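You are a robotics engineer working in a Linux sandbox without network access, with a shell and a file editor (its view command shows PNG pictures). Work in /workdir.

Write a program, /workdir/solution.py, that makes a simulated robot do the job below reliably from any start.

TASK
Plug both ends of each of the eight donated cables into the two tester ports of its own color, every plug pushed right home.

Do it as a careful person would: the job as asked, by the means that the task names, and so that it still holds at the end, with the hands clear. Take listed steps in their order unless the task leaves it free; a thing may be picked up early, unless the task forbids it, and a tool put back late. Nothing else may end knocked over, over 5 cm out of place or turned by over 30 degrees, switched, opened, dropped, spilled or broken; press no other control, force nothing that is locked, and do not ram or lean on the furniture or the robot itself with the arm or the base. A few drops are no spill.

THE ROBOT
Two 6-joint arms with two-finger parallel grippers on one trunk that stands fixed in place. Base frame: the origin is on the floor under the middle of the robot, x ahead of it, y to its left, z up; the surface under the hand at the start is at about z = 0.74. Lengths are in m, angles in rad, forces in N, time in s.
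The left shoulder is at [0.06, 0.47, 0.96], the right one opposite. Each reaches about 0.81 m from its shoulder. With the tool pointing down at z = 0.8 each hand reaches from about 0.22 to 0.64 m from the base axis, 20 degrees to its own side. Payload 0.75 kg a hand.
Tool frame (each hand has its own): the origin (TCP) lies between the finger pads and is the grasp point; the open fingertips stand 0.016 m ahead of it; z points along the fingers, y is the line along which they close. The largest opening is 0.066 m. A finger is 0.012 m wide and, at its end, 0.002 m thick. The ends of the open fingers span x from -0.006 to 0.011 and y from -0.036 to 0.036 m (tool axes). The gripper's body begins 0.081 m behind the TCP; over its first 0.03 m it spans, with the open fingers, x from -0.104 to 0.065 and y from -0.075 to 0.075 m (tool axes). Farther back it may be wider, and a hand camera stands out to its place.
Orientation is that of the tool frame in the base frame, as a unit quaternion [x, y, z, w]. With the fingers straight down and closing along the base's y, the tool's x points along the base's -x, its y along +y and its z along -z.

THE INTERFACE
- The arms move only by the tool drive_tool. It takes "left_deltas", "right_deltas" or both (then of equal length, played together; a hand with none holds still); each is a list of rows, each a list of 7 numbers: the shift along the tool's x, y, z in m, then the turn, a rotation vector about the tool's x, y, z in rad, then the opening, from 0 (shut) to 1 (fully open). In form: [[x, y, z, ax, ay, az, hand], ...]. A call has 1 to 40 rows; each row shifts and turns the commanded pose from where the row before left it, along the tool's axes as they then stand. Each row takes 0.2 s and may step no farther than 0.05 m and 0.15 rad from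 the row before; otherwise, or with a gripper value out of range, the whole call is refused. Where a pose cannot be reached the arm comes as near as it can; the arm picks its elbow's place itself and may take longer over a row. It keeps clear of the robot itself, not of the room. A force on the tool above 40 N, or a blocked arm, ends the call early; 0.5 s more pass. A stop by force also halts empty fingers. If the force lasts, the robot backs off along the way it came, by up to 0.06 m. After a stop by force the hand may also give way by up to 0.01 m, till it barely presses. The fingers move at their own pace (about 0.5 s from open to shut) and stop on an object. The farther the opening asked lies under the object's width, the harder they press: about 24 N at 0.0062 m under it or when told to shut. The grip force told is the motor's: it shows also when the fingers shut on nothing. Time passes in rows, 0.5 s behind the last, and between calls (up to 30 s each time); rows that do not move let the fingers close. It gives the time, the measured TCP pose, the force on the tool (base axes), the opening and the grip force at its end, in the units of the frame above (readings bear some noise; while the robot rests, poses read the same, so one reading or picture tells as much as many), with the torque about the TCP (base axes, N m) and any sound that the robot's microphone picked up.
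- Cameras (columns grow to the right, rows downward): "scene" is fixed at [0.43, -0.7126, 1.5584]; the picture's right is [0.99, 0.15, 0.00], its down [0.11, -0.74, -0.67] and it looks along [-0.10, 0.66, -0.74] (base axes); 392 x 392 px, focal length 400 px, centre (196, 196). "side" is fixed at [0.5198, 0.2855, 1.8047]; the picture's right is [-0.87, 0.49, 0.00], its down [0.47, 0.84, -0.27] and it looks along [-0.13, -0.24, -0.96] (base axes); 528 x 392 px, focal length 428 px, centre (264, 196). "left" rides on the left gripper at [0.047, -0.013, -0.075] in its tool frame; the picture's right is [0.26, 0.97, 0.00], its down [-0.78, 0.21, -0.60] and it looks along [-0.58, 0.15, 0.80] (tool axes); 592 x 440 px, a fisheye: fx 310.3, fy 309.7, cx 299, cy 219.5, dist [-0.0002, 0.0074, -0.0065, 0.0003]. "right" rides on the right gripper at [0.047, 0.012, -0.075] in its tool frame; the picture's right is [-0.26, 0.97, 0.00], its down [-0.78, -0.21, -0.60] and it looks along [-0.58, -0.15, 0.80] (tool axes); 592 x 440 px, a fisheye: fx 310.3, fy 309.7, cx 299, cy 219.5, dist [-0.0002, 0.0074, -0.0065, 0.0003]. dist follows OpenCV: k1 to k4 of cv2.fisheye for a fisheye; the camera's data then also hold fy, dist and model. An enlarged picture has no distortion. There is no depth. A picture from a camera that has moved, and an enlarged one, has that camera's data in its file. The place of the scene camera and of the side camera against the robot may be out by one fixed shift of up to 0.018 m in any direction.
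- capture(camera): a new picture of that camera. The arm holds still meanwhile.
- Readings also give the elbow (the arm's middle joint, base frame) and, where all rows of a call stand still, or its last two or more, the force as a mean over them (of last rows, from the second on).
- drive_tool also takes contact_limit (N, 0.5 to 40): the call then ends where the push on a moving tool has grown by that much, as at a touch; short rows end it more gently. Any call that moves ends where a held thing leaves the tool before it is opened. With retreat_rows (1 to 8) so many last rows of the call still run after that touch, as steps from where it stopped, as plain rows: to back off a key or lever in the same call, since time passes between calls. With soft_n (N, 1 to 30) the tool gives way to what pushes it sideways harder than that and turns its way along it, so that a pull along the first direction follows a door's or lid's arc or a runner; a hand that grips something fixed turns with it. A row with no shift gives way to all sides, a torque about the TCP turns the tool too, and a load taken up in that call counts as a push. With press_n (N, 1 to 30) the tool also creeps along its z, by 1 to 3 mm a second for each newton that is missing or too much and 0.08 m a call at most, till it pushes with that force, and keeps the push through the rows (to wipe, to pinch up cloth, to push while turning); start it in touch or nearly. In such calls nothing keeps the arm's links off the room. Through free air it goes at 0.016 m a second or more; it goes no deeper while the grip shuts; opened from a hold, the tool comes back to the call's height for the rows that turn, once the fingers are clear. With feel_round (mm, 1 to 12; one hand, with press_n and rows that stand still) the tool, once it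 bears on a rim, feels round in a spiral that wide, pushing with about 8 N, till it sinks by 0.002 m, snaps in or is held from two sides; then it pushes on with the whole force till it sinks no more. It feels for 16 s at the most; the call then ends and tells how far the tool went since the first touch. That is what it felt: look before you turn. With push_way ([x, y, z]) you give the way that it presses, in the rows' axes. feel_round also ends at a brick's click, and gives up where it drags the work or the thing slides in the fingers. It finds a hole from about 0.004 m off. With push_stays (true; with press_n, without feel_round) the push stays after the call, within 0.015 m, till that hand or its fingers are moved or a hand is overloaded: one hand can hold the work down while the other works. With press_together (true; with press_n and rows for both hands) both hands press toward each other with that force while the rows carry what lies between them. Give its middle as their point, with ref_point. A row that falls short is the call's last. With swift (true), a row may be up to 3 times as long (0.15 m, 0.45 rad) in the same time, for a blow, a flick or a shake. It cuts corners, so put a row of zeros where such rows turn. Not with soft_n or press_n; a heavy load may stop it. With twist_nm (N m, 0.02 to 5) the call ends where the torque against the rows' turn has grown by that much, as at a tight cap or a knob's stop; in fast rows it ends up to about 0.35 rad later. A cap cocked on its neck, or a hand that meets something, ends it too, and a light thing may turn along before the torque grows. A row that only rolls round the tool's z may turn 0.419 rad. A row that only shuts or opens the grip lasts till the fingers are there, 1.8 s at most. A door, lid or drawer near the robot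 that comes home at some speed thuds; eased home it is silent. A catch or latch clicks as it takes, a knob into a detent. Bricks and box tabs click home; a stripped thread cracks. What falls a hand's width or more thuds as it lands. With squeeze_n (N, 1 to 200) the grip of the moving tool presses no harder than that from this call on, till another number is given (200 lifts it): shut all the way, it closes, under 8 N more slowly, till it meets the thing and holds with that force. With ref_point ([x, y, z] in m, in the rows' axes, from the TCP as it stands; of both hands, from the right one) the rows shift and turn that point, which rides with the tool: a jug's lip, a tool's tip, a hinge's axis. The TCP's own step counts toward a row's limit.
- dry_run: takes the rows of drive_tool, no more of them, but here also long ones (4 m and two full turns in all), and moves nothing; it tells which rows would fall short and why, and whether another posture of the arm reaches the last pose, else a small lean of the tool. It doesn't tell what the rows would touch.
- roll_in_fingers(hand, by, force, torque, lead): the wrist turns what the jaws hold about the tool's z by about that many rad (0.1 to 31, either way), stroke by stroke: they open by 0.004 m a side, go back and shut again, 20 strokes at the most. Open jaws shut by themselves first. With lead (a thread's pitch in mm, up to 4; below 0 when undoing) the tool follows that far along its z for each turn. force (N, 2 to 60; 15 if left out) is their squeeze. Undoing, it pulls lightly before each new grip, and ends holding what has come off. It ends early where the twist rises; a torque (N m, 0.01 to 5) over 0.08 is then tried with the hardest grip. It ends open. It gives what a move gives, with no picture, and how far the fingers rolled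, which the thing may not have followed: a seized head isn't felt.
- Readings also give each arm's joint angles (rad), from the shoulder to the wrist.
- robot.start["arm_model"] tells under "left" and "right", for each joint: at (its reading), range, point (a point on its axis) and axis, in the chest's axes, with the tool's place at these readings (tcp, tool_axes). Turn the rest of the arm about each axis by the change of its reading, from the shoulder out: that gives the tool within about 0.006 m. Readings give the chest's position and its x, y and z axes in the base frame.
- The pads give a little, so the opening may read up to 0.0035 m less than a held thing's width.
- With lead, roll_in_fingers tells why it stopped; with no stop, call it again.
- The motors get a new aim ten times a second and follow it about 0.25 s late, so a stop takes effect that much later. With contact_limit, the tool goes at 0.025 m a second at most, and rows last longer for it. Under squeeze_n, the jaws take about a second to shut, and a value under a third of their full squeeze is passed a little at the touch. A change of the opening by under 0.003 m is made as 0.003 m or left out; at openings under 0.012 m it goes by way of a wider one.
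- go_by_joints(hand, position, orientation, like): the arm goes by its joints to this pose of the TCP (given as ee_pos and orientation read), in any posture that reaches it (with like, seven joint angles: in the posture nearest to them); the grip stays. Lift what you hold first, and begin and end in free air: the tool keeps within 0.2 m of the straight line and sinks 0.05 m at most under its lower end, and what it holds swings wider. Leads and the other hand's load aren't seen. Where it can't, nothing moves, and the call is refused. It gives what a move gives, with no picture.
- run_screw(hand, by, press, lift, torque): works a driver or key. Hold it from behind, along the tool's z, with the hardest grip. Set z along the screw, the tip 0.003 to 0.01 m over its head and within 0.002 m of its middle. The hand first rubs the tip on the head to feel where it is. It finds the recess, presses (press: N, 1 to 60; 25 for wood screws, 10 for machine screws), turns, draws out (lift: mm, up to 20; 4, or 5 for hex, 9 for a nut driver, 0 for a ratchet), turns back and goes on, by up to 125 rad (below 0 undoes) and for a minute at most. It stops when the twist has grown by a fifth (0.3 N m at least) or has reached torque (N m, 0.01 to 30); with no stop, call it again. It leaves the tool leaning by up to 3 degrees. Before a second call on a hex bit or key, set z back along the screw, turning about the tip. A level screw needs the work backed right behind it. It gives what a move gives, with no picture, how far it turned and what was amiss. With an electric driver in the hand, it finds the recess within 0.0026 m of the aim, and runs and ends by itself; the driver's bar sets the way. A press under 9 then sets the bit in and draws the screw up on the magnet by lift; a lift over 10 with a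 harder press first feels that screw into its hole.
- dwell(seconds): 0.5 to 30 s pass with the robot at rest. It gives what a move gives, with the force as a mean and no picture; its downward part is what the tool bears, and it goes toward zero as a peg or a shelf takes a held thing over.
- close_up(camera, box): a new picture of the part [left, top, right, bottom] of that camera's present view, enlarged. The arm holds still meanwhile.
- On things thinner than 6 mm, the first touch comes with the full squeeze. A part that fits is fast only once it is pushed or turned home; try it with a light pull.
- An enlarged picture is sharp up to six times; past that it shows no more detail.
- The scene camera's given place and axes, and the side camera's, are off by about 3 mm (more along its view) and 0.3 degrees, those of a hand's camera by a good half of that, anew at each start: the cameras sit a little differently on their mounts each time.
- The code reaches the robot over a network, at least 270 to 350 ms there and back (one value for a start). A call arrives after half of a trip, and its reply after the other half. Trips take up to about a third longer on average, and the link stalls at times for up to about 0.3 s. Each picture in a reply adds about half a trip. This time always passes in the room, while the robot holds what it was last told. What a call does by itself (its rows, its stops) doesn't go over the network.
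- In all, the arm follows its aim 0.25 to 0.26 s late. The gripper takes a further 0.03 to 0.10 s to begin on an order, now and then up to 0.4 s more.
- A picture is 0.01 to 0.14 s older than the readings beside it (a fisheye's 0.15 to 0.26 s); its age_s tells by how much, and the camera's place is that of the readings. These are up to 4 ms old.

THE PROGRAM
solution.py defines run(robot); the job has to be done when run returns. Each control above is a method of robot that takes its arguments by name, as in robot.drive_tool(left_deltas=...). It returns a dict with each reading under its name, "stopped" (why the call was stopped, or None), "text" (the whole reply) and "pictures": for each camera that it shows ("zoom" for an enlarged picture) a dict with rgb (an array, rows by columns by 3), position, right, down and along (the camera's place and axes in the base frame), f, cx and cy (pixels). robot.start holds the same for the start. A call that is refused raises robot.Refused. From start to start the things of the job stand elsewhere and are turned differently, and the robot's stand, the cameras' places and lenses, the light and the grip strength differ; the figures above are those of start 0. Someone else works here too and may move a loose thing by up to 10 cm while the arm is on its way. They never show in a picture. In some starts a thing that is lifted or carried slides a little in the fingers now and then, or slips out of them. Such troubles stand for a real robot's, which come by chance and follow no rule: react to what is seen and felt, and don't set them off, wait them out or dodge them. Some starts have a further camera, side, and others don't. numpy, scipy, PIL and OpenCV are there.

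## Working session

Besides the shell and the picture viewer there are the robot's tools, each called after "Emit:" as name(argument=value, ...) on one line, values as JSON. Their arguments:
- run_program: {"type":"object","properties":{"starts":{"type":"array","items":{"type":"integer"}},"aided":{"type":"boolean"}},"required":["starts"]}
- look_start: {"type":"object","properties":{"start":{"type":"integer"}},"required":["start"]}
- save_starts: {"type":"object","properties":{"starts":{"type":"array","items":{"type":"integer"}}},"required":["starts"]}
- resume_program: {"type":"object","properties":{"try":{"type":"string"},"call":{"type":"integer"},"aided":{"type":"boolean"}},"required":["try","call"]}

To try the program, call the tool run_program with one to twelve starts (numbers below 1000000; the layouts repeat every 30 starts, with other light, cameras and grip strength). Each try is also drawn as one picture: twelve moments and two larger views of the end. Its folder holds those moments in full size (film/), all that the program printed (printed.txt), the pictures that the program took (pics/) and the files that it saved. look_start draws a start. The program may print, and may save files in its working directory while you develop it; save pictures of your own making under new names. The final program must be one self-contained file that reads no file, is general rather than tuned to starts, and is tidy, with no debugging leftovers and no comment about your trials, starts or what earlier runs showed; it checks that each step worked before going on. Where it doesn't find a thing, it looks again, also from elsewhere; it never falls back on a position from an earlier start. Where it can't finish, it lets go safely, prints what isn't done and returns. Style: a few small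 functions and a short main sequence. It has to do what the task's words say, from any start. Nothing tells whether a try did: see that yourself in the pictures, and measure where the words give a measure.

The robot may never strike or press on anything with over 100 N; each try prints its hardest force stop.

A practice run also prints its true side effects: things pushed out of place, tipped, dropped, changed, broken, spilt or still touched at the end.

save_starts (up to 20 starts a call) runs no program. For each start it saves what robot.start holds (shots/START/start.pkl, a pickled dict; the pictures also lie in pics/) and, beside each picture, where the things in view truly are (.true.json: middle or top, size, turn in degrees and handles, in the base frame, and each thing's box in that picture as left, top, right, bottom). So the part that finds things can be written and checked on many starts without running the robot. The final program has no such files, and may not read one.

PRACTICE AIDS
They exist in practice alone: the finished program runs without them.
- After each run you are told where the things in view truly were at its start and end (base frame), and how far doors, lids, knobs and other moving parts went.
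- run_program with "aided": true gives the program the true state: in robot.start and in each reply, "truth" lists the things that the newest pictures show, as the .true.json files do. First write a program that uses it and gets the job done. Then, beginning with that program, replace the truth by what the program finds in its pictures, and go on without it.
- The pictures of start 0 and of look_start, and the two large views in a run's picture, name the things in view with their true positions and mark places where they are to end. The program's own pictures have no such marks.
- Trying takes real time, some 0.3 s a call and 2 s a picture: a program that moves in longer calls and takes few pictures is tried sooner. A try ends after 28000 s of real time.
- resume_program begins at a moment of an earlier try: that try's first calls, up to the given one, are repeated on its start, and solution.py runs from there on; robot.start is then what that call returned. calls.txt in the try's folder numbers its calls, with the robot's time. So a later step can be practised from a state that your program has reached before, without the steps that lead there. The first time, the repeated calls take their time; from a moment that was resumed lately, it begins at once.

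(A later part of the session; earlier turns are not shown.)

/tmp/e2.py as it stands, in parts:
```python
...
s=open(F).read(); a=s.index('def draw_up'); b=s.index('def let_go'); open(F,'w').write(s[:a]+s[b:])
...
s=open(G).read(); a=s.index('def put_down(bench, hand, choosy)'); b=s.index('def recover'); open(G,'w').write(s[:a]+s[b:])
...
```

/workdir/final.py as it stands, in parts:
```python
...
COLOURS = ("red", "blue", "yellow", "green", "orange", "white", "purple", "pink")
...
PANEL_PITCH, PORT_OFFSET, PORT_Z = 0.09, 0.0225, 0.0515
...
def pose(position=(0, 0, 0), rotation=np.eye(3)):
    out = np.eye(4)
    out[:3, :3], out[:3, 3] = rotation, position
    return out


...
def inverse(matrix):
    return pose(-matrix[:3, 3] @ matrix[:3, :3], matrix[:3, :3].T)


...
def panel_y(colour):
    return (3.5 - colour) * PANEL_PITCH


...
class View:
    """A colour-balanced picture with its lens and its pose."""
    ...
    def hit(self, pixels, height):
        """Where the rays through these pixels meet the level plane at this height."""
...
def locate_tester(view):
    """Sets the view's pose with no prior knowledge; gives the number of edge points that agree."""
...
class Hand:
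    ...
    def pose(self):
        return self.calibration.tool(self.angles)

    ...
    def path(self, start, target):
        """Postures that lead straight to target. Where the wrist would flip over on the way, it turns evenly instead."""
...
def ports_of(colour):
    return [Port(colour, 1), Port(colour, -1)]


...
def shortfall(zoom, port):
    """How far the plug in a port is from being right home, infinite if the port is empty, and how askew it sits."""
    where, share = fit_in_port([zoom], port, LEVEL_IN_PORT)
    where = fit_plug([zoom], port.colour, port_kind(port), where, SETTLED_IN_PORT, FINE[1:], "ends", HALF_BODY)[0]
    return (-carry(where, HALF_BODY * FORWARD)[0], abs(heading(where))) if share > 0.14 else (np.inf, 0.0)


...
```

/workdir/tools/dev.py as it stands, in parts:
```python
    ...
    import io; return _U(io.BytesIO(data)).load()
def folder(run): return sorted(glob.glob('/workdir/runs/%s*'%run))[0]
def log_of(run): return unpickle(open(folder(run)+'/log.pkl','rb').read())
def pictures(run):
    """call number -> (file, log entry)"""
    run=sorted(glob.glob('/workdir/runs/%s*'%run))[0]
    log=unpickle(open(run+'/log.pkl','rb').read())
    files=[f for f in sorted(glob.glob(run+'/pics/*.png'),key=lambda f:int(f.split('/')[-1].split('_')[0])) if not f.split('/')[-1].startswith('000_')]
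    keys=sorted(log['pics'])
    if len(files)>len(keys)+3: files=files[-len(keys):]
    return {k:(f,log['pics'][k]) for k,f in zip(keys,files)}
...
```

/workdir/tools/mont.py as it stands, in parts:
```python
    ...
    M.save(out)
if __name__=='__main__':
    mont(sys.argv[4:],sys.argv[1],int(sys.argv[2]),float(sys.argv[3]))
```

Emit:
run_program(starts=[302,304,306,307,309,312,314,316,318,319,326,329])

```text
start 302: the program ran to its end; ended at 1952 s after 1202 calls; force stops 0; side effects: none; picture: runs/046_start302/film.png
truly, at the start (base frame, m): red cable middle [0.394, 0.255, 0.743]; red plug middle [0.497, 0.263, 0.745], turned -98.0 degrees; red plug middle [0.484, 0.219, 0.745], turned -98.0 degrees; blue cable middle [0.322, 0.341, 0.743]; blue plug middle [0.417, 0.365, 0.747], turned -89.0 degrees; blue plug middle [0.423, 0.32, 0.747], turned -89.0 degrees; yellow cable middle [0.357, 0.163, 0.743]; yellow plug middle [0.458, 0.18, 0.746], turned -93.0 degrees; yellow plug middle [0.45, 0.136, 0.746], turned -93.0 degrees; green cable middle [0.368, -0.016, 0.743]; green plug middle [0.463, 0.007, 0.746], turned -90.0 degrees; green plug middle [0.468, -0.038, 0.746], turned -90.0 degrees; orange cable middle [0.313, 0.058, 0.743]; orange plug middle [0.424, 0.094, 0.747], turned -78.0 degrees; orange plug middle [0.411, 0.056, 0.747], turned -76.0 degrees; white cable middle [0.366, -0.118, 0.743]
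truly, at the end (base frame, m): red cable middle [0.436, 0.345, 0.769]; red plug middle [0.53, 0.367, 0.791], turned -90.0 degrees; red plug middle [0.529, 0.322, 0.792], turned -90.0 degrees; blue cable middle [0.439, 0.248, 0.769]; blue plug middle [0.532, 0.277, 0.792], turned -90.0 degrees; blue plug middle [0.532, 0.232, 0.792], turned -90.0 degrees; yellow cable middle [0.438, 0.164, 0.774]; yellow plug middle [0.532, 0.188, 0.792], turned -90.0 degrees; yellow plug middle [0.533, 0.142, 0.792], turned -89.0 degrees; green cable middle [0.435, 0.078, 0.772]; green plug middle [0.53, 0.098, 0.792], turned -90.0 degrees; green plug middle [0.53, 0.053, 0.792], turned -90.0 degrees; orange cable middle [0.44, -0.026, 0.77]; orange plug middle [0.541, 0.008, 0.792], turned -91.0 degrees; orange plug middle [0.541, -0.038, 0.792], turned -90.0 degrees; white cable middle [0.439, -0.106, 0.773]
Letting go and looking again: the plug won't go in

start 304: the program ran to its end; ended at 1476 s after 938 calls; force stops 2, the hardest at 40 N; side effects: none; picture: runs/046_start304/film.png
truly, at the start (base frame, m): red cable middle [0.323, 0.209, 0.747]; red plug middle [0.424, 0.217, 0.746], turned -100.0 degrees; red plug middle [0.416, 0.175, 0.746], turned -99.0 degrees; blue cable middle [0.367, 0.241, 0.743]; blue plug middle [0.432, 0.313, 0.747], turned -57.0 degrees; blue plug middle [0.463, 0.28, 0.747], turned -55.0 degrees; yellow cable middle [0.393, 0.184, 0.744]; yellow plug middle [0.497, 0.196, 0.746], turned -91.0 degrees; yellow plug middle [0.48, 0.153, 0.746], turned -94.0 degrees; green cable middle [0.377, -0.063, 0.743]; green plug middle [0.472, -0.042, 0.746], turned -91.0 degrees; green plug middle [0.477, -0.087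, 0.746], turned -91.0 degrees; orange cable middle [0.368, 0.016, 0.743]; orange plug middle [0.478, 0.038, 0.747], turned -90.0 degrees; orange plug middle [0.472, -0.007, 0.747], turned -90.0 degrees; white cable middle [0.323, -0.161, 0.743]
truly, at the end (base frame, m): red cable middle [0.435, 0.292, 0.771]; red plug middle [0.53, 0.317, 0.792], turned -90.0 degrees; red plug middle [0.529, 0.272, 0.792], turned -90.0 degrees; blue cable middle [0.439, 0.2, 0.768]; blue plug middle [0.532, 0.227, 0.792], turned -90.0 degrees; blue plug middle [0.532, 0.182, 0.792], turned -89.0 degrees; yellow cable middle [0.438, 0.112, 0.775]; yellow plug middle [0.533, 0.137, 0.792], turned -90.0 degrees; yellow plug middle [0.533, 0.092, 0.792], turned -90.0 degrees; green cable middle [0.435, 0.029, 0.772]; green plug middle [0.53, 0.048, 0.792], turned -91.0 degrees; green plug middle [0.529, 0.003, 0.792], turned -91.0 degrees; orange cable middle [0.44, -0.074, 0.768]; orange plug middle [0.541, -0.042, 0.792], turned -90.0 degrees; orange plug middle [0.541, -0.088, 0.792], turned -90.0 degrees; white cable middle [0.438, -0.152, 0.772]

start 306: the program ran to its end; ended at 1578 s after 1000 calls; force stops 0; side effects: none; picture: runs/046_start306/film.png
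truly, at the start (base frame, m): red cable middle [0.329, 0.136, 0.744]; red plug middle [0.423, 0.173, 0.745], turned -74.0 degrees; red plug middle [0.428, 0.128, 0.745], turned -74.0 degrees; blue cable middle [0.25, 0.178, 0.743]; blue plug middle [0.345, 0.201, 0.747], turned -90.0 degrees; blue plug middle [0.352, 0.156, 0.747], turned -90.0 degrees; yellow cable middle [0.314, 0.061, 0.743]; yellow plug middle [0.413, 0.083, 0.746], turned -90.0 degrees; yellow plug middle [0.408, 0.038, 0.746], turned -90.0 degrees; green cable middle [0.343, -0.157, 0.744]; green plug middle [0.439, -0.134, 0.746], turned -89.0 degrees; green plug middle [0.443, -0.178, 0.746], turned -90.0 degrees; orange cable middle [0.295, -0.012, 0.743]; orange plug middle [0.406, 0.003, 0.747], turned -94.0 degrees; orange plug middle [0.397, -0.042, 0.747], turned -94.0 degrees; white cable middle [0.289, -0.206, 0.743]
truly, at the end (base frame, m): red cable middle [0.386, 0.254, 0.77]; red plug middle [0.48, 0.267, 0.791], turned -90.0 degrees; red plug middle [0.479, 0.222, 0.792], turned -90.0 degrees; blue cable middle [0.388, 0.152, 0.769]; blue plug middle [0.482, 0.177, 0.792], turned -90.0 degrees; blue plug middle [0.482, 0.132, 0.792], turned -90.0 degrees; yellow cable middle [0.388, 0.064, 0.775]; yellow plug middle [0.482, 0.088, 0.792], turned -90.0 degrees; yellow plug middle [0.483, 0.043, 0.792], turned -90.0 degrees; green cable middle [0.385, -0.029, 0.771]; green plug middle [0.48, -0.003, 0.792], turned -90.0 degrees; green plug middle [0.479, -0.048, 0.792], turned -89.0 degrees; orange cable middle [0.391, -0.128, 0.769]; orange plug middle [0.491, -0.092, 0.792], turned -90.0 degrees; orange plug middle [0.491, -0.138, 0.792], turned -90.0 degrees; white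 cable middle [0.393, -0.192, 0.768]

start 307: the program ran to its end; ended at 1623 s after 958 calls; force stops 0; side effects: none; picture: runs/046_start307/film.png
truly, at the start (base frame, m): red cable middle [0.336, 0.214, 0.743]; red plug middle [0.439, 0.222, 0.745], turned -98.0 degrees; red plug middle [0.426, 0.178, 0.745], turned -98.0 degrees; blue cable middle [0.352, 0.286, 0.743]; blue plug middle [0.447, 0.306, 0.747], turned -91.0 degrees; blue plug middle [0.453, 0.261, 0.747], turned -91.0 degrees; yellow cable middle [0.403, 0.147, 0.743]; yellow plug middle [0.5, 0.181, 0.746], turned -91.0 degrees; yellow plug middle [0.493, 0.136, 0.746], turned -91.0 degrees; green cable middle [0.395, -0.06, 0.743]; green plug middle [0.492, -0.061, 0.746], turned -104.0 degrees; green plug middle [0.487, -0.106, 0.746], turned -104.0 degrees; orange cable middle [0.358, 0.02, 0.743]; orange plug middle [0.468, 0.037, 0.747], turned -92.0 degrees; orange plug middle [0.46, -0.007, 0.747], turned -92.0 degrees; white cable middle [0.313, -0.17, 0.744]
truly, at the end (base frame, m): red cable middle [0.435, 0.292, 0.771]; red plug middle [0.53, 0.318, 0.792], turned -90.0 degrees; red plug middle [0.528, 0.272, 0.792], turned -90.0 degrees; blue cable middle [0.438, 0.201, 0.768]; blue plug middle [0.531, 0.227, 0.791], turned -90.0 degrees; blue plug middle [0.532, 0.183, 0.792], turned -90.0 degrees; yellow cable middle [0.441, 0.097, 0.779]; yellow plug middle [0.532, 0.138, 0.792], turned -90.0 degrees; yellow plug middle [0.533, 0.092, 0.792], turned -90.0 degrees; green cable middle [0.435, 0.028, 0.773]; green plug middle [0.53, 0.048, 0.792], turned -90.0 degrees; green plug middle [0.53, 0.003, 0.792], turned -91.0 degrees; orange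 cable middle [0.44, -0.074, 0.768]; orange plug middle [0.541, -0.043, 0.792], turned -89.0 degrees; orange plug middle [0.54, -0.088, 0.792], turned -90.0 degrees; white cable middle [0.441, -0.147, 0.769]

start 309: the program ran to its end; ended at 1479 s after 928 calls; force stops 0; side effects: none; picture: runs/046_start309/film.png
truly, at the start (base frame, m): red cable middle [0.35, 0.209, 0.743]; red plug middle [0.43, 0.277, 0.745], turned -59.0 degrees; red plug middle [0.433, 0.249, 0.745], turned -51.0 degrees; blue cable middle [0.418, 0.46, 0.743]; blue plug middle [0.511, 0.431, 0.747], turned -121.0 degrees; blue plug middle [0.493, 0.389, 0.747], turned -121.0 degrees; yellow cable middle [0.359, 0.154, 0.752]; yellow plug middle [0.463, 0.16, 0.748], turned 103.0 degrees; yellow plug middle [0.44, 0.146, 0.746], turned 68.0 degrees; green cable middle [0.351, -0.017, 0.745]; green plug middle [0.447, 0.011, 0.746], turned -87.0 degrees; green plug middle [0.448, -0.024, 0.746], turned -82.0 degrees; orange cable middle [0.341, 0.044, 0.745]; orange plug middle [0.425, 0.109, 0.747], turned -68.0 degrees; orange plug middle [0.451, 0.065, 0.747], turned -69.0 degrees; white cable middle [0.37, -0.077, 0.744]
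truly, at the end (base frame, m): red cable middle [0.435, 0.342, 0.771]; red plug middle [0.53, 0.368, 0.792], turned -90.0 degrees; red plug middle [0.529, 0.323, 0.792], turned -90.0 degrees; blue cable middle [0.438, 0.254, 0.769]; blue plug middle [0.532, 0.278, 0.792], turned -91.0 degrees; blue plug middle [0.532, 0.233, 0.792], turned -90.0 degrees; yellow cable middle [0.441, 0.167, 0.792]; yellow plug middle [0.533, 0.188, 0.792], turned 90.0 degrees; yellow plug middle [0.533, 0.143, 0.792], turned 90.0 degrees; green cable middle [0.436, 0.07, 0.771]; green plug middle [0.53, 0.098, 0.792], turned -90.0 degrees; green plug middle [0.53, 0.053, 0.792], turned -90.0 degrees; orange cable middle [0.439, -0.025, 0.77]; orange plug middle [0.541, 0.008, 0.792], turned -91.0 degrees; orange plug middle [0.54, -0.037, 0.792], turned -90.0 degrees; white cable middle [0.442, -0.091, 0.768]

start 312: the program ran to its end; ended at 1723 s after 1063 calls; force stops 0; side effects: none; picture: runs/046_start312/film.png
truly, at the start (base frame, m): red cable middle [0.3, 0.134, 0.744]; red plug middle [0.364, 0.21, 0.745], turned -55.0 degrees; red plug middle [0.385, 0.184, 0.745], turned -49.0 degrees; blue cable middle [0.327, 0.382, 0.743]; blue plug middle [0.421, 0.356, 0.747], turned -119.0 degrees; blue plug middle [0.404, 0.313, 0.747], turned -119.0 degrees; yellow cable middle [0.322, 0.125, 0.746]; yellow plug middle [0.421, 0.14, 0.746], turned -90.0 degrees; yellow plug middle [0.416, 0.096, 0.746], turned -97.0 degrees; green cable middle [0.321, -0.082, 0.743]; green plug middle [0.408, -0.051, 0.746], turned -73.0 degrees; green plug middle [0.427, -0.093, 0.746], turned -73.0 degrees; orange cable middle [0.328, 0.03, 0.743]; orange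 plug middle [0.439, 0.045, 0.747], turned -93.0 degrees; orange plug middle [0.43, 0.001, 0.747], turned -93.0 degrees; white cable middle [0.254, -0.129, 0.744]
truly, at the end (base frame, m): red cable middle [0.399, 0.256, 0.773]; red plug middle [0.48, 0.317, 0.792], turned -89.0 degrees; red plug middle [0.479, 0.272, 0.791], turned -90.0 degrees; blue cable middle [0.386, 0.212, 0.779]; blue plug middle [0.482, 0.228, 0.792], turned -91.0 degrees; blue plug middle [0.482, 0.182, 0.792], turned -90.0 degrees; yellow cable middle [0.409, 0.154, 0.775]; yellow plug middle [0.483, 0.093, 0.792], turned -88.0 degrees; yellow plug middle [0.482, 0.137, 0.792], turned -89.0 degrees; green cable middle [0.388, 0.043, 0.773]; green plug middle [0.48, 0.047, 0.792], turned -90.0 degrees; green plug middle [0.48, 0.003, 0.792], turned -90.0 degrees; orange cable middle [0.39, -0.078, 0.768]; orange plug middle [0.49, -0.042, 0.792], turned -90.0 degrees; orange plug middle [0.49, -0.088, 0.792], turned -90.0 degrees; white cable middle [0.392, -0.166, 0.772]

start 314: the program ran to its end; ended at 1477 s after 934 calls; force stops 0; side effects: none; picture: runs/046_start314/film.png
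truly, at the start (base frame, m): red cable middle [0.269, 0.193, 0.743]; red plug middle [0.372, 0.179, 0.745], turned -110.0 degrees; red plug middle [0.35, 0.139, 0.745], turned -110.0 degrees; blue cable middle [0.25, 0.299, 0.743]; blue plug middle [0.344, 0.271, 0.747], turned -119.0 degrees; blue plug middle [0.327, 0.229, 0.747], turned -119.0 degrees; yellow cable middle [0.349, 0.118, 0.743]; yellow plug middle [0.446, 0.153, 0.746], turned -107.0 degrees; yellow plug middle [0.427, 0.112, 0.746], turned -107.0 degrees; green cable middle [0.326, -0.115, 0.745]; green plug middle [0.424, -0.09, 0.746], turned -90.0 degrees; green plug middle [0.423, -0.133, 0.746], turned -86.0 degrees; orange cable middle [0.308, -0.005, 0.743]; orange plug middle [0.419, 0.005, 0.747], turned -96.0 degrees; orange plug middle [0.408, -0.039, 0.747], turned -96.0 degrees; white cable middle [0.348, -0.178, 0.744]
truly, at the end (base frame, m): red cable middle [0.385, 0.243, 0.769]; red plug middle [0.48, 0.268, 0.792], turned -91.0 degrees; red plug middle [0.479, 0.222, 0.791], turned -90.0 degrees; blue cable middle [0.388, 0.15, 0.769]; blue plug middle [0.481, 0.177, 0.792], turned -90.0 degrees; blue plug middle [0.482, 0.132, 0.792], turned -90.0 degrees; yellow cable middle [0.407, 0.024, 0.78]; yellow plug middle [0.483, 0.088, 0.792], turned -90.0 degrees; yellow plug middle [0.483, 0.042, 0.792], turned -90.0 degrees; green cable middle [0.385, -0.03, 0.773]; green plug middle [0.48, -0.002, 0.792], turned -90.0 degrees; green plug middle [0.48, -0.048, 0.792], turned -90.0 degrees; orange cable middle [0.39, -0.127, 0.768]; orange plug middle [0.491, -0.092, 0.792], turned -90.0 degrees; orange plug middle [0.491, -0.138, 0.792], turned -90.0 degrees; white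 cable middle [0.393, -0.19, 0.767]

start 316: the program ran to its end; ended at 1463 s after 898 calls; force stops 0; side effects: none; picture: runs/046_start316/film.png
truly, at the start (base frame, m): red cable middle [0.257, 0.238, 0.743]; red plug middle [0.359, 0.221, 0.745], turned -112.0 degrees; red plug middle [0.336, 0.182, 0.745], turned -112.0 degrees; blue cable middle [0.256, 0.319, 0.743]; blue plug middle [0.354, 0.315, 0.747], turned -105.0 degrees; blue plug middle [0.348, 0.27, 0.747], turned -105.0 degrees; yellow cable middle [0.32, 0.149, 0.743]; yellow plug middle [0.421, 0.142, 0.746], turned -106.0 degrees; yellow plug middle [0.403, 0.101, 0.746], turned -106.0 degrees; green cable middle [0.32, -0.053, 0.743]; green plug middle [0.416, -0.036, 0.746], turned -93.0 degrees; green plug middle [0.42, -0.081, 0.746], turned -93.0 degrees; orange cable middle [0.334, 0.024, 0.743]; orange plug middle [0.443, 0.047, 0.747], turned -90.0 degrees; orange plug middle [0.437, 0.002, 0.747], turned -90.0 degrees; white cable middle [0.325, -0.167, 0.743]
truly, at the end (base frame, m): red cable middle [0.385, 0.293, 0.77]; red plug middle [0.48, 0.317, 0.792], turned -90.0 degrees; red plug middle [0.478, 0.272, 0.791], turned -90.0 degrees; blue cable middle [0.389, 0.202, 0.769]; blue plug middle [0.482, 0.227, 0.792], turned -90.0 degrees; blue plug middle [0.482, 0.182, 0.792], turned -90.0 degrees; yellow cable middle [0.388, 0.114, 0.775]; yellow plug middle [0.483, 0.137, 0.792], turned -90.0 degrees; yellow plug middle [0.482, 0.092, 0.792], turned -89.0 degrees; green cable middle [0.385, 0.027, 0.772]; green plug middle [0.48, 0.048, 0.792], turned -90.0 degrees; green plug middle [0.48, 0.002, 0.792], turned -90.0 degrees; orange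 cable middle [0.389, -0.07, 0.777]; orange plug middle [0.49, -0.087, 0.792], turned -90.0 degrees; orange plug middle [0.491, -0.042, 0.792], turned 89.0 degrees; white cable middle [0.388, -0.153, 0.775]

start 318: the program ran to its end; ended at 1781 s after 1070 calls; force stops 0; side effects: none; picture: runs/046_start318/film.png
truly, at the start (base frame, m): red cable middle [0.276, 0.168, 0.743]; red plug middle [0.364, 0.223, 0.745], turned -70.0 degrees; red plug middle [0.372, 0.178, 0.745], turned -70.0 degrees; blue cable middle [0.294, 0.274, 0.743]; blue plug middle [0.385, 0.311, 0.747], turned -81.0 degrees; blue plug middle [0.398, 0.267, 0.747], turned -81.0 degrees; yellow cable middle [0.274, 0.095, 0.744]; yellow plug middle [0.37, 0.13, 0.746], turned -78.0 degrees; yellow plug middle [0.363, 0.111, 0.746], turned -66.0 degrees; green cable middle [0.297, -0.077, 0.743]; green plug middle [0.389, -0.044, 0.746], turned -84.0 degrees; green plug middle [0.4, -0.088, 0.746], turned -84.0 degrees; orange cable middle [0.271, 0.05, 0.744]; orange plug middle [0.377, 0.033, 0.747], turned -109.0 degrees; orange plug middle [0.368, 0.006, 0.747], turned -105.0 degrees; white cable middle [0.294, -0.162, 0.743]
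truly, at the end (base frame, m): red cable middle [0.439, 0.236, 0.792]; red plug middle [0.48, 0.318, 0.791], turned -91.0 degrees; red plug middle [0.479, 0.273, 0.791], turned -91.0 degrees; blue cable middle [0.388, 0.203, 0.768]; blue plug middle [0.482, 0.228, 0.791], turned -90.0 degrees; blue plug middle [0.482, 0.183, 0.792], turned -90.0 degrees; yellow cable middle [0.404, 0.075, 0.793]; yellow plug middle [0.482, 0.137, 0.792], turned -89.0 degrees; yellow plug middle [0.483, 0.092, 0.792], turned -90.0 degrees; green cable middle [0.385, 0.027, 0.771]; green plug middle [0.48, 0.048, 0.792], turned -90.0 degrees; green plug middle [0.48, 0.002, 0.792], turned -89.0 degrees; orange cable middle [0.439, -0.013, 0.797]; orange plug middle [0.49, -0.088, 0.792], turned -90.0 degrees; orange plug middle [0.49, -0.042, 0.792], turned -89.0 degrees; white cable middle [0.389, -0.153, 0.776]
Letting go and looking again: the fingers didn't get hold of a orange plug

start 319: the program ran to its end; ended at 1507 s after 906 calls; force stops 0; side effects: none; picture: runs/046_start319/film.png
truly, at the start (base frame, m): red cable middle [0.355, 0.244, 0.743]; red plug middle [0.456, 0.267, 0.745], turned -90.0 degrees; red plug middle [0.45, 0.222, 0.745], turned -90.0 degrees; blue cable middle [0.397, 0.343, 0.743]; blue plug middle [0.461, 0.416, 0.747], turned -54.0 degrees; blue plug middle [0.492, 0.383, 0.747], turned -54.0 degrees; yellow cable middle [0.343, 0.158, 0.743]; yellow plug middle [0.441, 0.184, 0.746], turned -87.0 degrees; yellow plug middle [0.438, 0.139, 0.746], turned -87.0 degrees; green cable middle [0.393, -0.05, 0.743]; green plug middle [0.474, 0.005, 0.746], turned -69.0 degrees; green plug middle [0.494, -0.035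, 0.746], turned -69.0 degrees; orange cable middle [0.374, 0.063, 0.743]; orange plug middle [0.48, 0.097, 0.747], turned -83.0 degrees; orange plug middle [0.479, 0.052, 0.747], turned -83.0 degrees; white cable middle [0.329, -0.095, 0.744]
truly, at the end (base frame, m): red cable middle [0.435, 0.343, 0.77]; red plug middle [0.53, 0.367, 0.792], turned -90.0 degrees; red plug middle [0.529, 0.322, 0.791], turned -90.0 degrees; blue cable middle [0.437, 0.259, 0.772]; blue plug middle [0.532, 0.278, 0.792], turned -91.0 degrees; blue plug middle [0.532, 0.232, 0.792], turned -90.0 degrees; yellow cable middle [0.438, 0.164, 0.774]; yellow plug middle [0.533, 0.188, 0.792], turned -90.0 degrees; yellow plug middle [0.532, 0.142, 0.791], turned -89.0 degrees; green cable middle [0.436, 0.075, 0.771]; green plug middle [0.53, 0.098, 0.791], turned -90.0 degrees; green plug middle [0.53, 0.053, 0.792], turned -90.0 degrees; orange cable middle [0.439, -0.026, 0.771]; orange plug middle [0.541, 0.008, 0.792], turned -91.0 degrees; orange plug middle [0.54, -0.038, 0.792], turned -90.0 degrees; white cable middle [0.438, -0.104, 0.775]

start 326: the program ran to its end; ended at 1508 s after 932 calls; force stops 0; side effects: none; picture: runs/046_start326/film.png
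truly, at the start (base frame, m): red cable middle [0.404, 0.231, 0.743]; red plug middle [0.494, 0.282, 0.745], turned -73.0 degrees; red plug middle [0.501, 0.237, 0.745], turned -73.0 degrees; blue cable middle [0.378, 0.392, 0.743]; blue plug middle [0.474, 0.413, 0.747], turned -91.0 degrees; blue plug middle [0.479, 0.368, 0.747], turned -91.0 degrees; yellow cable middle [0.354, 0.162, 0.743]; yellow plug middle [0.454, 0.183, 0.746], turned -90.0 degrees; yellow plug middle [0.448, 0.138, 0.746], turned -90.0 degrees; green cable middle [0.335, -0.051, 0.744]; green plug middle [0.408, 0.012, 0.746], turned -63.0 degrees; green plug middle [0.437, -0.024, 0.746], turned -64.0 degrees; orange cable middle [0.371, 0.092, 0.743]; orange plug middle [0.482, 0.106, 0.747], turned -94.0 degrees; orange plug middle [0.473, 0.061, 0.747], turned -94.0 degrees; white cable middle [0.326, -0.085, 0.744]
truly, at the end (base frame, m): red cable middle [0.435, 0.342, 0.772]; red plug middle [0.53, 0.367, 0.792], turned -90.0 degrees; red plug middle [0.528, 0.322, 0.792], turned -90.0 degrees; blue cable middle [0.438, 0.253, 0.768]; blue plug middle [0.532, 0.277, 0.791], turned -90.0 degrees; blue plug middle [0.532, 0.232, 0.792], turned -90.0 degrees; yellow cable middle [0.438, 0.164, 0.775]; yellow plug middle [0.532, 0.188, 0.792], turned -90.0 degrees; yellow plug middle [0.533, 0.143, 0.792], turned -90.0 degrees; green cable middle [0.437, 0.084, 0.768]; green plug middle [0.53, 0.097, 0.792], turned -90.0 degrees; green plug middle [0.53, 0.053, 0.792], turned -91.0 degrees; orange cable middle [0.44, -0.027, 0.77]; orange plug middle [0.541, 0.008, 0.792], turned -90.0 degrees; orange plug middle [0.541, -0.038, 0.792], turned -90.0 degrees; white cable middle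 [0.439, -0.1, 0.771]

start 329: the program ran to its end; ended at 1802 s after 1072 calls; force stops 0; side effects: none; picture: runs/046_start329/film.png
truly, at the start (base frame, m): red cable middle [0.313, 0.248, 0.743]; red plug middle [0.414, 0.216, 0.745], turned -120.0 degrees; red plug middle [0.382, 0.182, 0.745], turned -119.0 degrees; blue cable middle [0.271, 0.292, 0.745]; blue plug middle [0.366, 0.315, 0.747], turned -90.0 degrees; blue plug middle [0.372, 0.269, 0.747], turned -89.0 degrees; yellow cable middle [0.316, 0.124, 0.743]; yellow plug middle [0.418, 0.13, 0.746], turned -99.0 degrees; yellow plug middle [0.405, 0.087, 0.746], turned -99.0 degrees; green cable middle [0.353, -0.085, 0.743]; green plug middle [0.447, -0.089, 0.746], turned -99.0 degrees; green plug middle [0.447, -0.134, 0.746], turned -99.0 degrees; orange cable middle [0.326, 0.013, 0.743]; orange plug middle [0.432, 0.046, 0.747], turned -84.0 degrees; orange plug middle [0.431, 0.0, 0.747], turned -84.0 degrees; white cable middle [0.258, -0.138, 0.743]
truly, at the end (base frame, m): red cable middle [0.385, 0.292, 0.771]; red plug middle [0.48, 0.318, 0.792], turned -90.0 degrees; red plug middle [0.479, 0.273, 0.792], turned -90.0 degrees; blue cable middle [0.388, 0.203, 0.768]; blue plug middle [0.482, 0.228, 0.792], turned -90.0 degrees; blue plug middle [0.482, 0.183, 0.792], turned -90.0 degrees; yellow cable middle [0.388, 0.114, 0.774]; yellow plug middle [0.483, 0.138, 0.792], turned -90.0 degrees; yellow plug middle [0.483, 0.093, 0.792], turned -89.0 degrees; green cable middle [0.386, 0.036, 0.771]; green plug middle [0.48, 0.048, 0.792], turned -90.0 degrees; green plug middle [0.48, 0.003, 0.792], turned -90.0 degrees; orange cable middle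 [0.39, -0.074, 0.768]; orange plug middle [0.491, -0.042, 0.792], turned -90.0 degrees; orange plug middle [0.491, -0.087, 0.792], turned -90.0 degrees; white cable middle [0.389, -0.153, 0.772]
Letting go and looking again: the fingers didn't get hold of a white plug
Letting go and looking again: the fingers didn't get hold of a white plug
```

```bash
cd /workdir && cmp final.py solution.py && cat > tools/last.py <<'EOF'
"""usage: last.py RUNPREFIX -- depth and skew of every plug from the last close-up of its panel; montage of them"""
import sys, glob, json, cv2, numpy as np
sys.path[:0]=['/workdir']
from multiprocessing import Pool
from final import *
def load(p):
    d=json.load(open(p[:-4]+'.json')); d['rgb']=cv2.imread(p)[...,::-1].copy(); return d
def one(d):
    pics=sorted(glob.glob(d+'/pics/*.png'), key=lambda p:int(p.split('/')[-1].split('_')[0]))
    out={}
    for full,zoom in list(zip(pics,pics[1:]))[::-1][:60]:
        if 'zoom' not in zoom or 'zoom' in full: continue
        v=View(load(full))
        if locate_tester(v)<25: continue
        z=View(load(zoom),v.gains); z.pose=v.pose@inverse(v.read)@z.read
        p=z.hit([z.size/2],PORT_Z)[0]; c=int(round(3.5-p[1]/PANEL_PITCH))
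        if c in out or not 0<=c<8 or abs(p[1]-panel_y(c))>0.012: continue
        out[c]=(zoom,[shortfall(z,port) for port in ports_of(c)])
        if len(out)==8: break
    return d,out
if __name__=='__main__':
    rows=[]
    for d,out in Pool(4).map(one,sorted(glob.glob('/workdir/runs/'+sys.argv[1]+'*'))):
        print(d[-3:],' '.join('%s %s'%(COLOURS[c][:3],'/'.join('%.1f,%.0f'%(1000*s,np.degrees(k)) for s,k in out[c][1]) if c in out else '?') for c in range(8)))
        ims=[cv2.resize(cv2.imread(out[c][0]),(240,240),interpolation=cv2.INTER_AREA) if c in out else np.zeros((240,240,3),np.uint8) for c in (5,6,7)]
        row=np.hstack(ims); cv2.putText(row,d[-3:],(4,20),0,0.7,(0,255,255),2); rows.append(row)
    rows+=[rows[0]*0]*(len(rows)%2)
    cv2.imwrite('/workdir/v/last_%s.png'%sys.argv[1],np.vstack([np.hstack(rows[i:i+2]) for i in range(0,len(rows),2)]))
EOF
OMP_NUM_THREADS=1 python3 tools/last.py 046
```

```text
302 red -0.1,0/-0.4,0 blu -0.5,1/-0.5,0 yel 0.8,1/-0.1,0 gre -0.4,0/-0.3,0 ora -0.8,2/-0.6,1 whi -0.5,1/-0.1,1 pur -0.4,1/-0.3,1 pin -0.3,0/0.7,0
304 red -0.2,0/-0.6,0 blu 0.5,1/0.4,1 yel -0.3,1/-0.4,0 gre 0.2,1/0.1,0 ora -0.3,1/-0.6,0 whi -0.2,1/0.8,0 pur -0.2,0/-0.9,0 pin -0.4,0/-0.2,1
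306 red 0.2,0/-0.3,0 blu -0.1,1/-0.4,0 yel 0.2,1/-0.3,1 gre -0.7,0/0.4,0 ora -0.6,1/-0.5,0 whi 0.2,3/-0.4,0 pur -0.1,0/0.2,0 pin 0.2,0/-0.5,0
307 red 0.2,0/0.5,0 blu 0.7,1/0.3,0 yel 0.3,1/-0.4,0 gre -0.6,0/-0.7,1 ora -0.4,0/-0.2,0 whi -0.2,2/-0.7,1 pur 0.1,0/0.1,0 pin -0.7,1/-0.5,1
309 red -0.5,0/-0.6,0 blu 0.1,1/-0.8,0 yel -0.2,1/-0.1,0 gre -0.4,0/-0.5,0 ora -0.4,1/0.5,0 whi -0.1,3/0.9,1 pur -0.2,0/-0.1,0 pin 1.0,0/0.0,0
312 red -0.2,2/-0.2,1 blu -0.4,1/-0.7,0 yel 0.8,0/-0.2,1 gre -0.4,0/-0.6,0 ora 10.4,6/inf,0 whi 0.6,0/0.5,1 pur -0.1,1/-0.7,0 pin 0.9,1/-0.6,1
314 red 0.2,1/-0.5,0 blu 0.4,0/-0.4,0 yel -0.6,2/-0.4,0 gre -0.8,0/-0.4,0 ora 0.2,0/-0.6,0 whi -0.2,2/-0.1,1 pur -0.1,0/-1.0,0 pin ?
316 red -0.5,0/0.6,0 blu -0.8,1/-0.3,0 yel -0.2,1/0.3,0 gre -0.6,0/-0.7,0 ora -0.4,1/-0.2,0 whi 0.9,1/-0.0,1 pur -0.0,1/-0.3,0 pin 0.2,1/-0.5,0
318 red -0.5,1/-0.4,2 blu 0.5,1/-0.5,0 yel 0.2,1/-0.3,1 gre -0.4,0/-0.4,0 ora 0.7,1/0.4,0 whi -0.3,2/-0.5,0 pur -0.1,0/0.6,0 pin -0.5,0/0.3,0
319 red -0.6,0/-0.6,0 blu -0.2,1/-0.4,0 yel -0.3,1/0.5,0 gre 0.4,1/0.2,0 ora -0.7,1/-0.3,0 whi -0.5,1/0.5,2 pur -0.7,1/-0.6,0 pin 0.1,0/1.3,1
326 red -0.6,0/0.1,0 blu -0.3,1/-0.6,0 yel 0.6,1/-0.7,1 gre -0.5,0/-0.3,1 ora -0.6,1/-0.6,0 whi 0.2,3/-0.2,2 pur -0.0,1/0.1,0 pin -0.4,0/-0.1,1
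329 red -0.3,0/-0.5,0 blu -0.4,2/-0.0,0 yel -0.5,1/-0.2,0 gre -0.4,0/-0.2,0 ora inf,0/inf,0 whi inf,0/inf,0 pur -0.7,0/0.2,0 pin 0.4,0/-0.3,1
```

View /workdir/v/last_046.png

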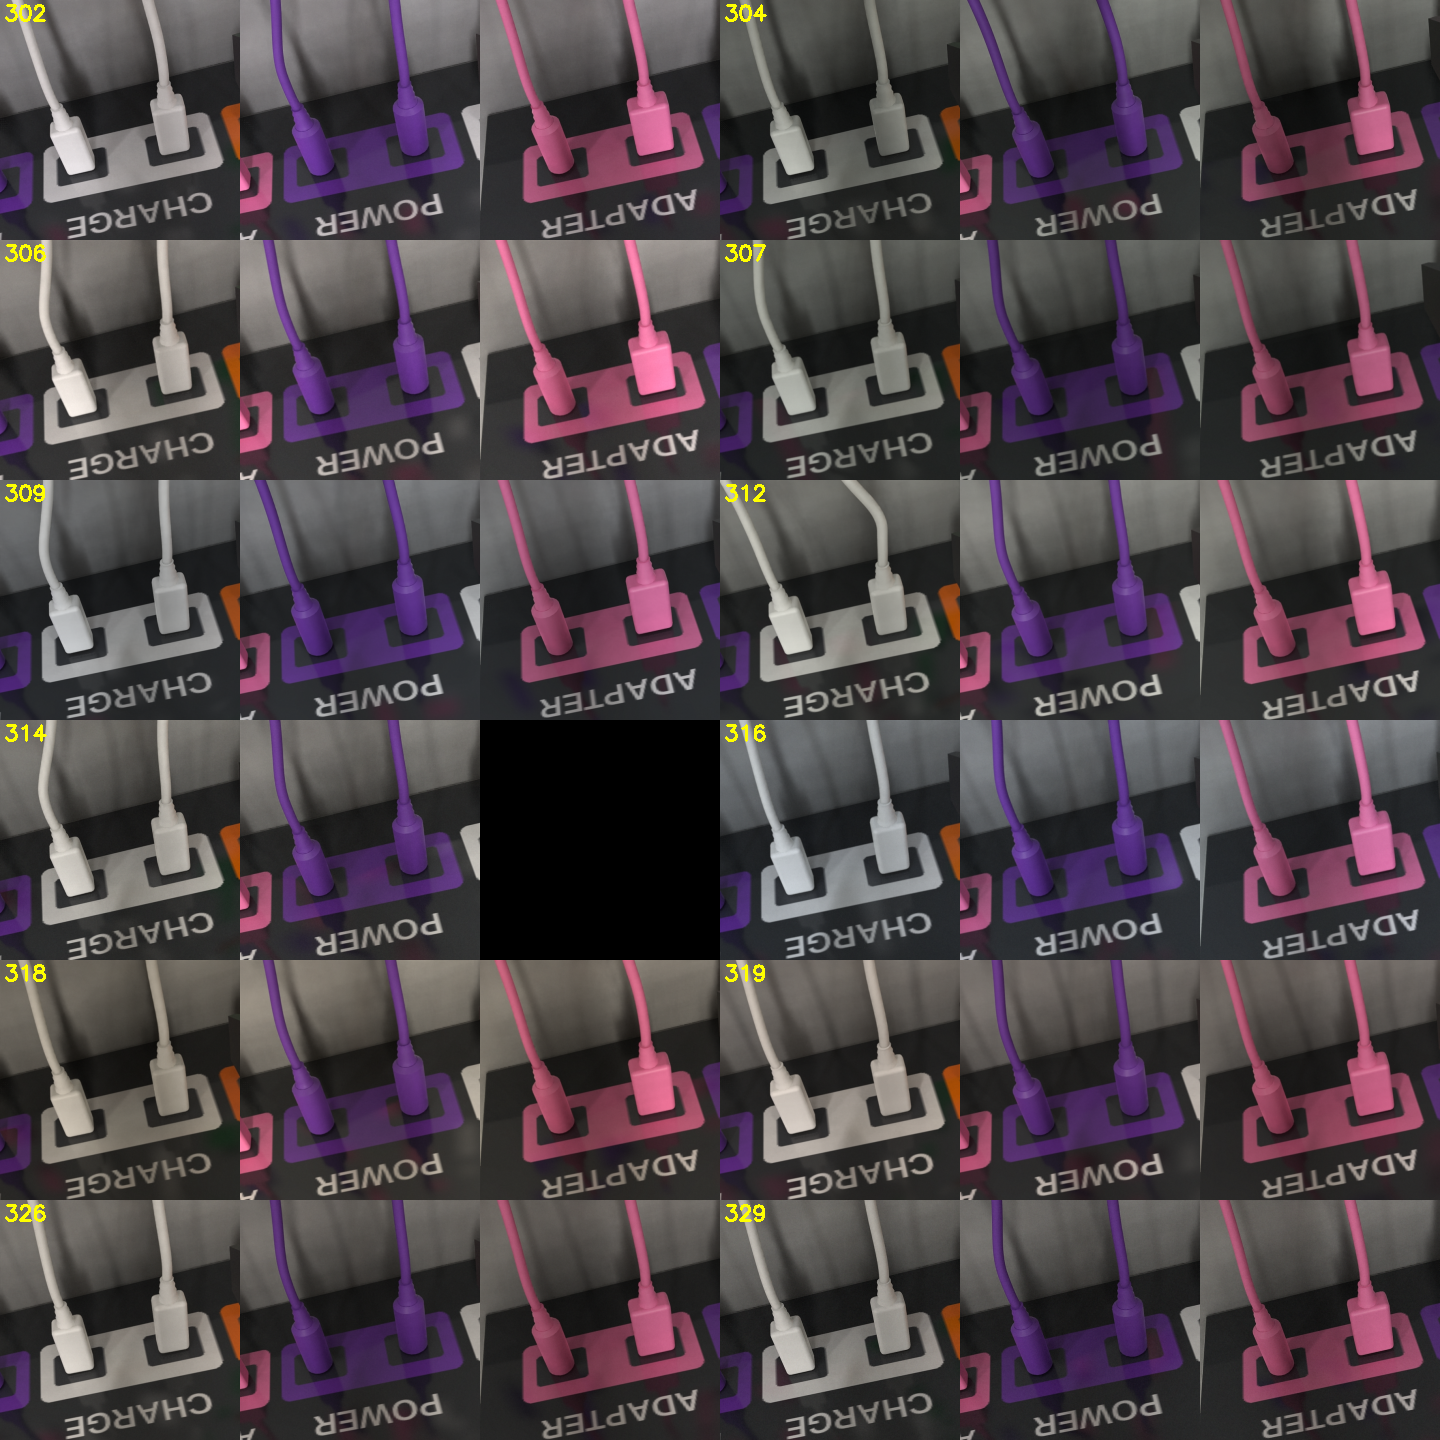

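```bash
cd /workdir && cmp final.py solution.py && echo same && ls | tail -50 && cat tools/ends.py && cat tools/last.py
```

```text
same
__pycache__
core.py
final.py
frozen
pics
runs
shots
solution.py
src
src_v1
src_v2
src_v3
src_v4
src_v5
src_v6
src_v7
src_v8
start0
tools
v
import sys, glob, cv2, numpy as np
rows=[]
for d in sorted(glob.glob('/workdir/runs/'+sys.argv[1]+'*'))[int(sys.argv[2]):int(sys.argv[3])]:
    z=sorted(glob.glob(d+'/pics/*zoom*.png')+glob.glob(d+'/pics/*zoom*.jpg'), key=lambda p:int(p.split('/')[-1].split('_')[0]))[-8:]
    ims=[cv2.resize(cv2.imread(p),(240,240),interpolation=cv2.INTER_AREA) for p in z]
    row=np.hstack(ims); cv2.putText(row,d.split('start')[-1],(4,20),0,0.7,(0,255,255),2); rows.append(row)
cv2.imwrite('/workdir/v/a.png',np.vstack(rows))
"""usage: last.py RUNPREFIX -- depth and skew of every plug from the last close-up of its panel; montage of them"""
import sys, glob, json, cv2, numpy as np
sys.path[:0]=['/workdir']
from multiprocessing import Pool
from final import *
def load(p):
    d=json.load(open(p[:-4]+'.json')); d['rgb']=cv2.imread(p)[...,::-1].copy(); return d
def one(d):
    pics=sorted(glob.glob(d+'/pics/*.png'), key=lambda p:int(p.split('/')[-1].split('_')[0]))
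    out={}
    for full,zoom in list(zip(pics,pics[1:]))[::-1][:60]:
        if 'zoom' not in zoom or 'zoom' in full: continue
        v=View(load(full))
        if locate_tester(v)<25: continue
        z=View(load(zoom),v.gains); z.pose=v.pose@inverse(v.read)@z.read
        p=z.hit([z.size/2],PORT_Z)[0]; c=int(round(3.5-p[1]/PANEL_PITCH))
        if c in out or not 0<=c<8 or abs(p[1]-panel_y(c))>0.012: continue
        out[c]=(zoom,[shortfall(z,port) for port in ports_of(c)])
        if len(out)==8: break
    return d,out
if __name__=='__main__':
    rows=[]
    for d,out in Pool(4).map(one,sorted(glob.glob('/workdir/runs/'+sys.argv[1]+'*'))):
        print(d[-3:],' '.join('%s %s'%(COLOURS[c][:3],'/'.join('%.1f,%.0f'%(1000*s,np.degrees(k)) for s,k in out[c][1]) if c in out else '?') for c in range(8)))
        ims=[cv2.resize(cv2.imread(out[c][0]),(240,240),interpolation=cv2.INTER_AREA) if c in out else np.zeros((240,240,3),np.uint8) for c in (5,6,7)]
        row=np.hstack(ims); cv2.putText(row,d[-3:],(4,20),0,0.7,(0,255,255),2); rows.append(row)
    rows+=[rows[0]*0]*(len(rows)%2)
    cv2.imwrite('/workdir/v/last_%s.png'%sys.argv[1],np.vstack([np.hstack(rows[i:i+2]) for i in range(0,len(rows),2)]))
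```

```bash
cd /workdir && ls runs | grep 046 && python3 tools/ends.py 046 6 7; tail -30 runs/046*314*/printed.txt
```

```text
046_start302
046_start304
046_start306
046_start307
046_start309
046_start312
046_start314
046_start316
046_start318
046_start319
046_start326
046_start329
```

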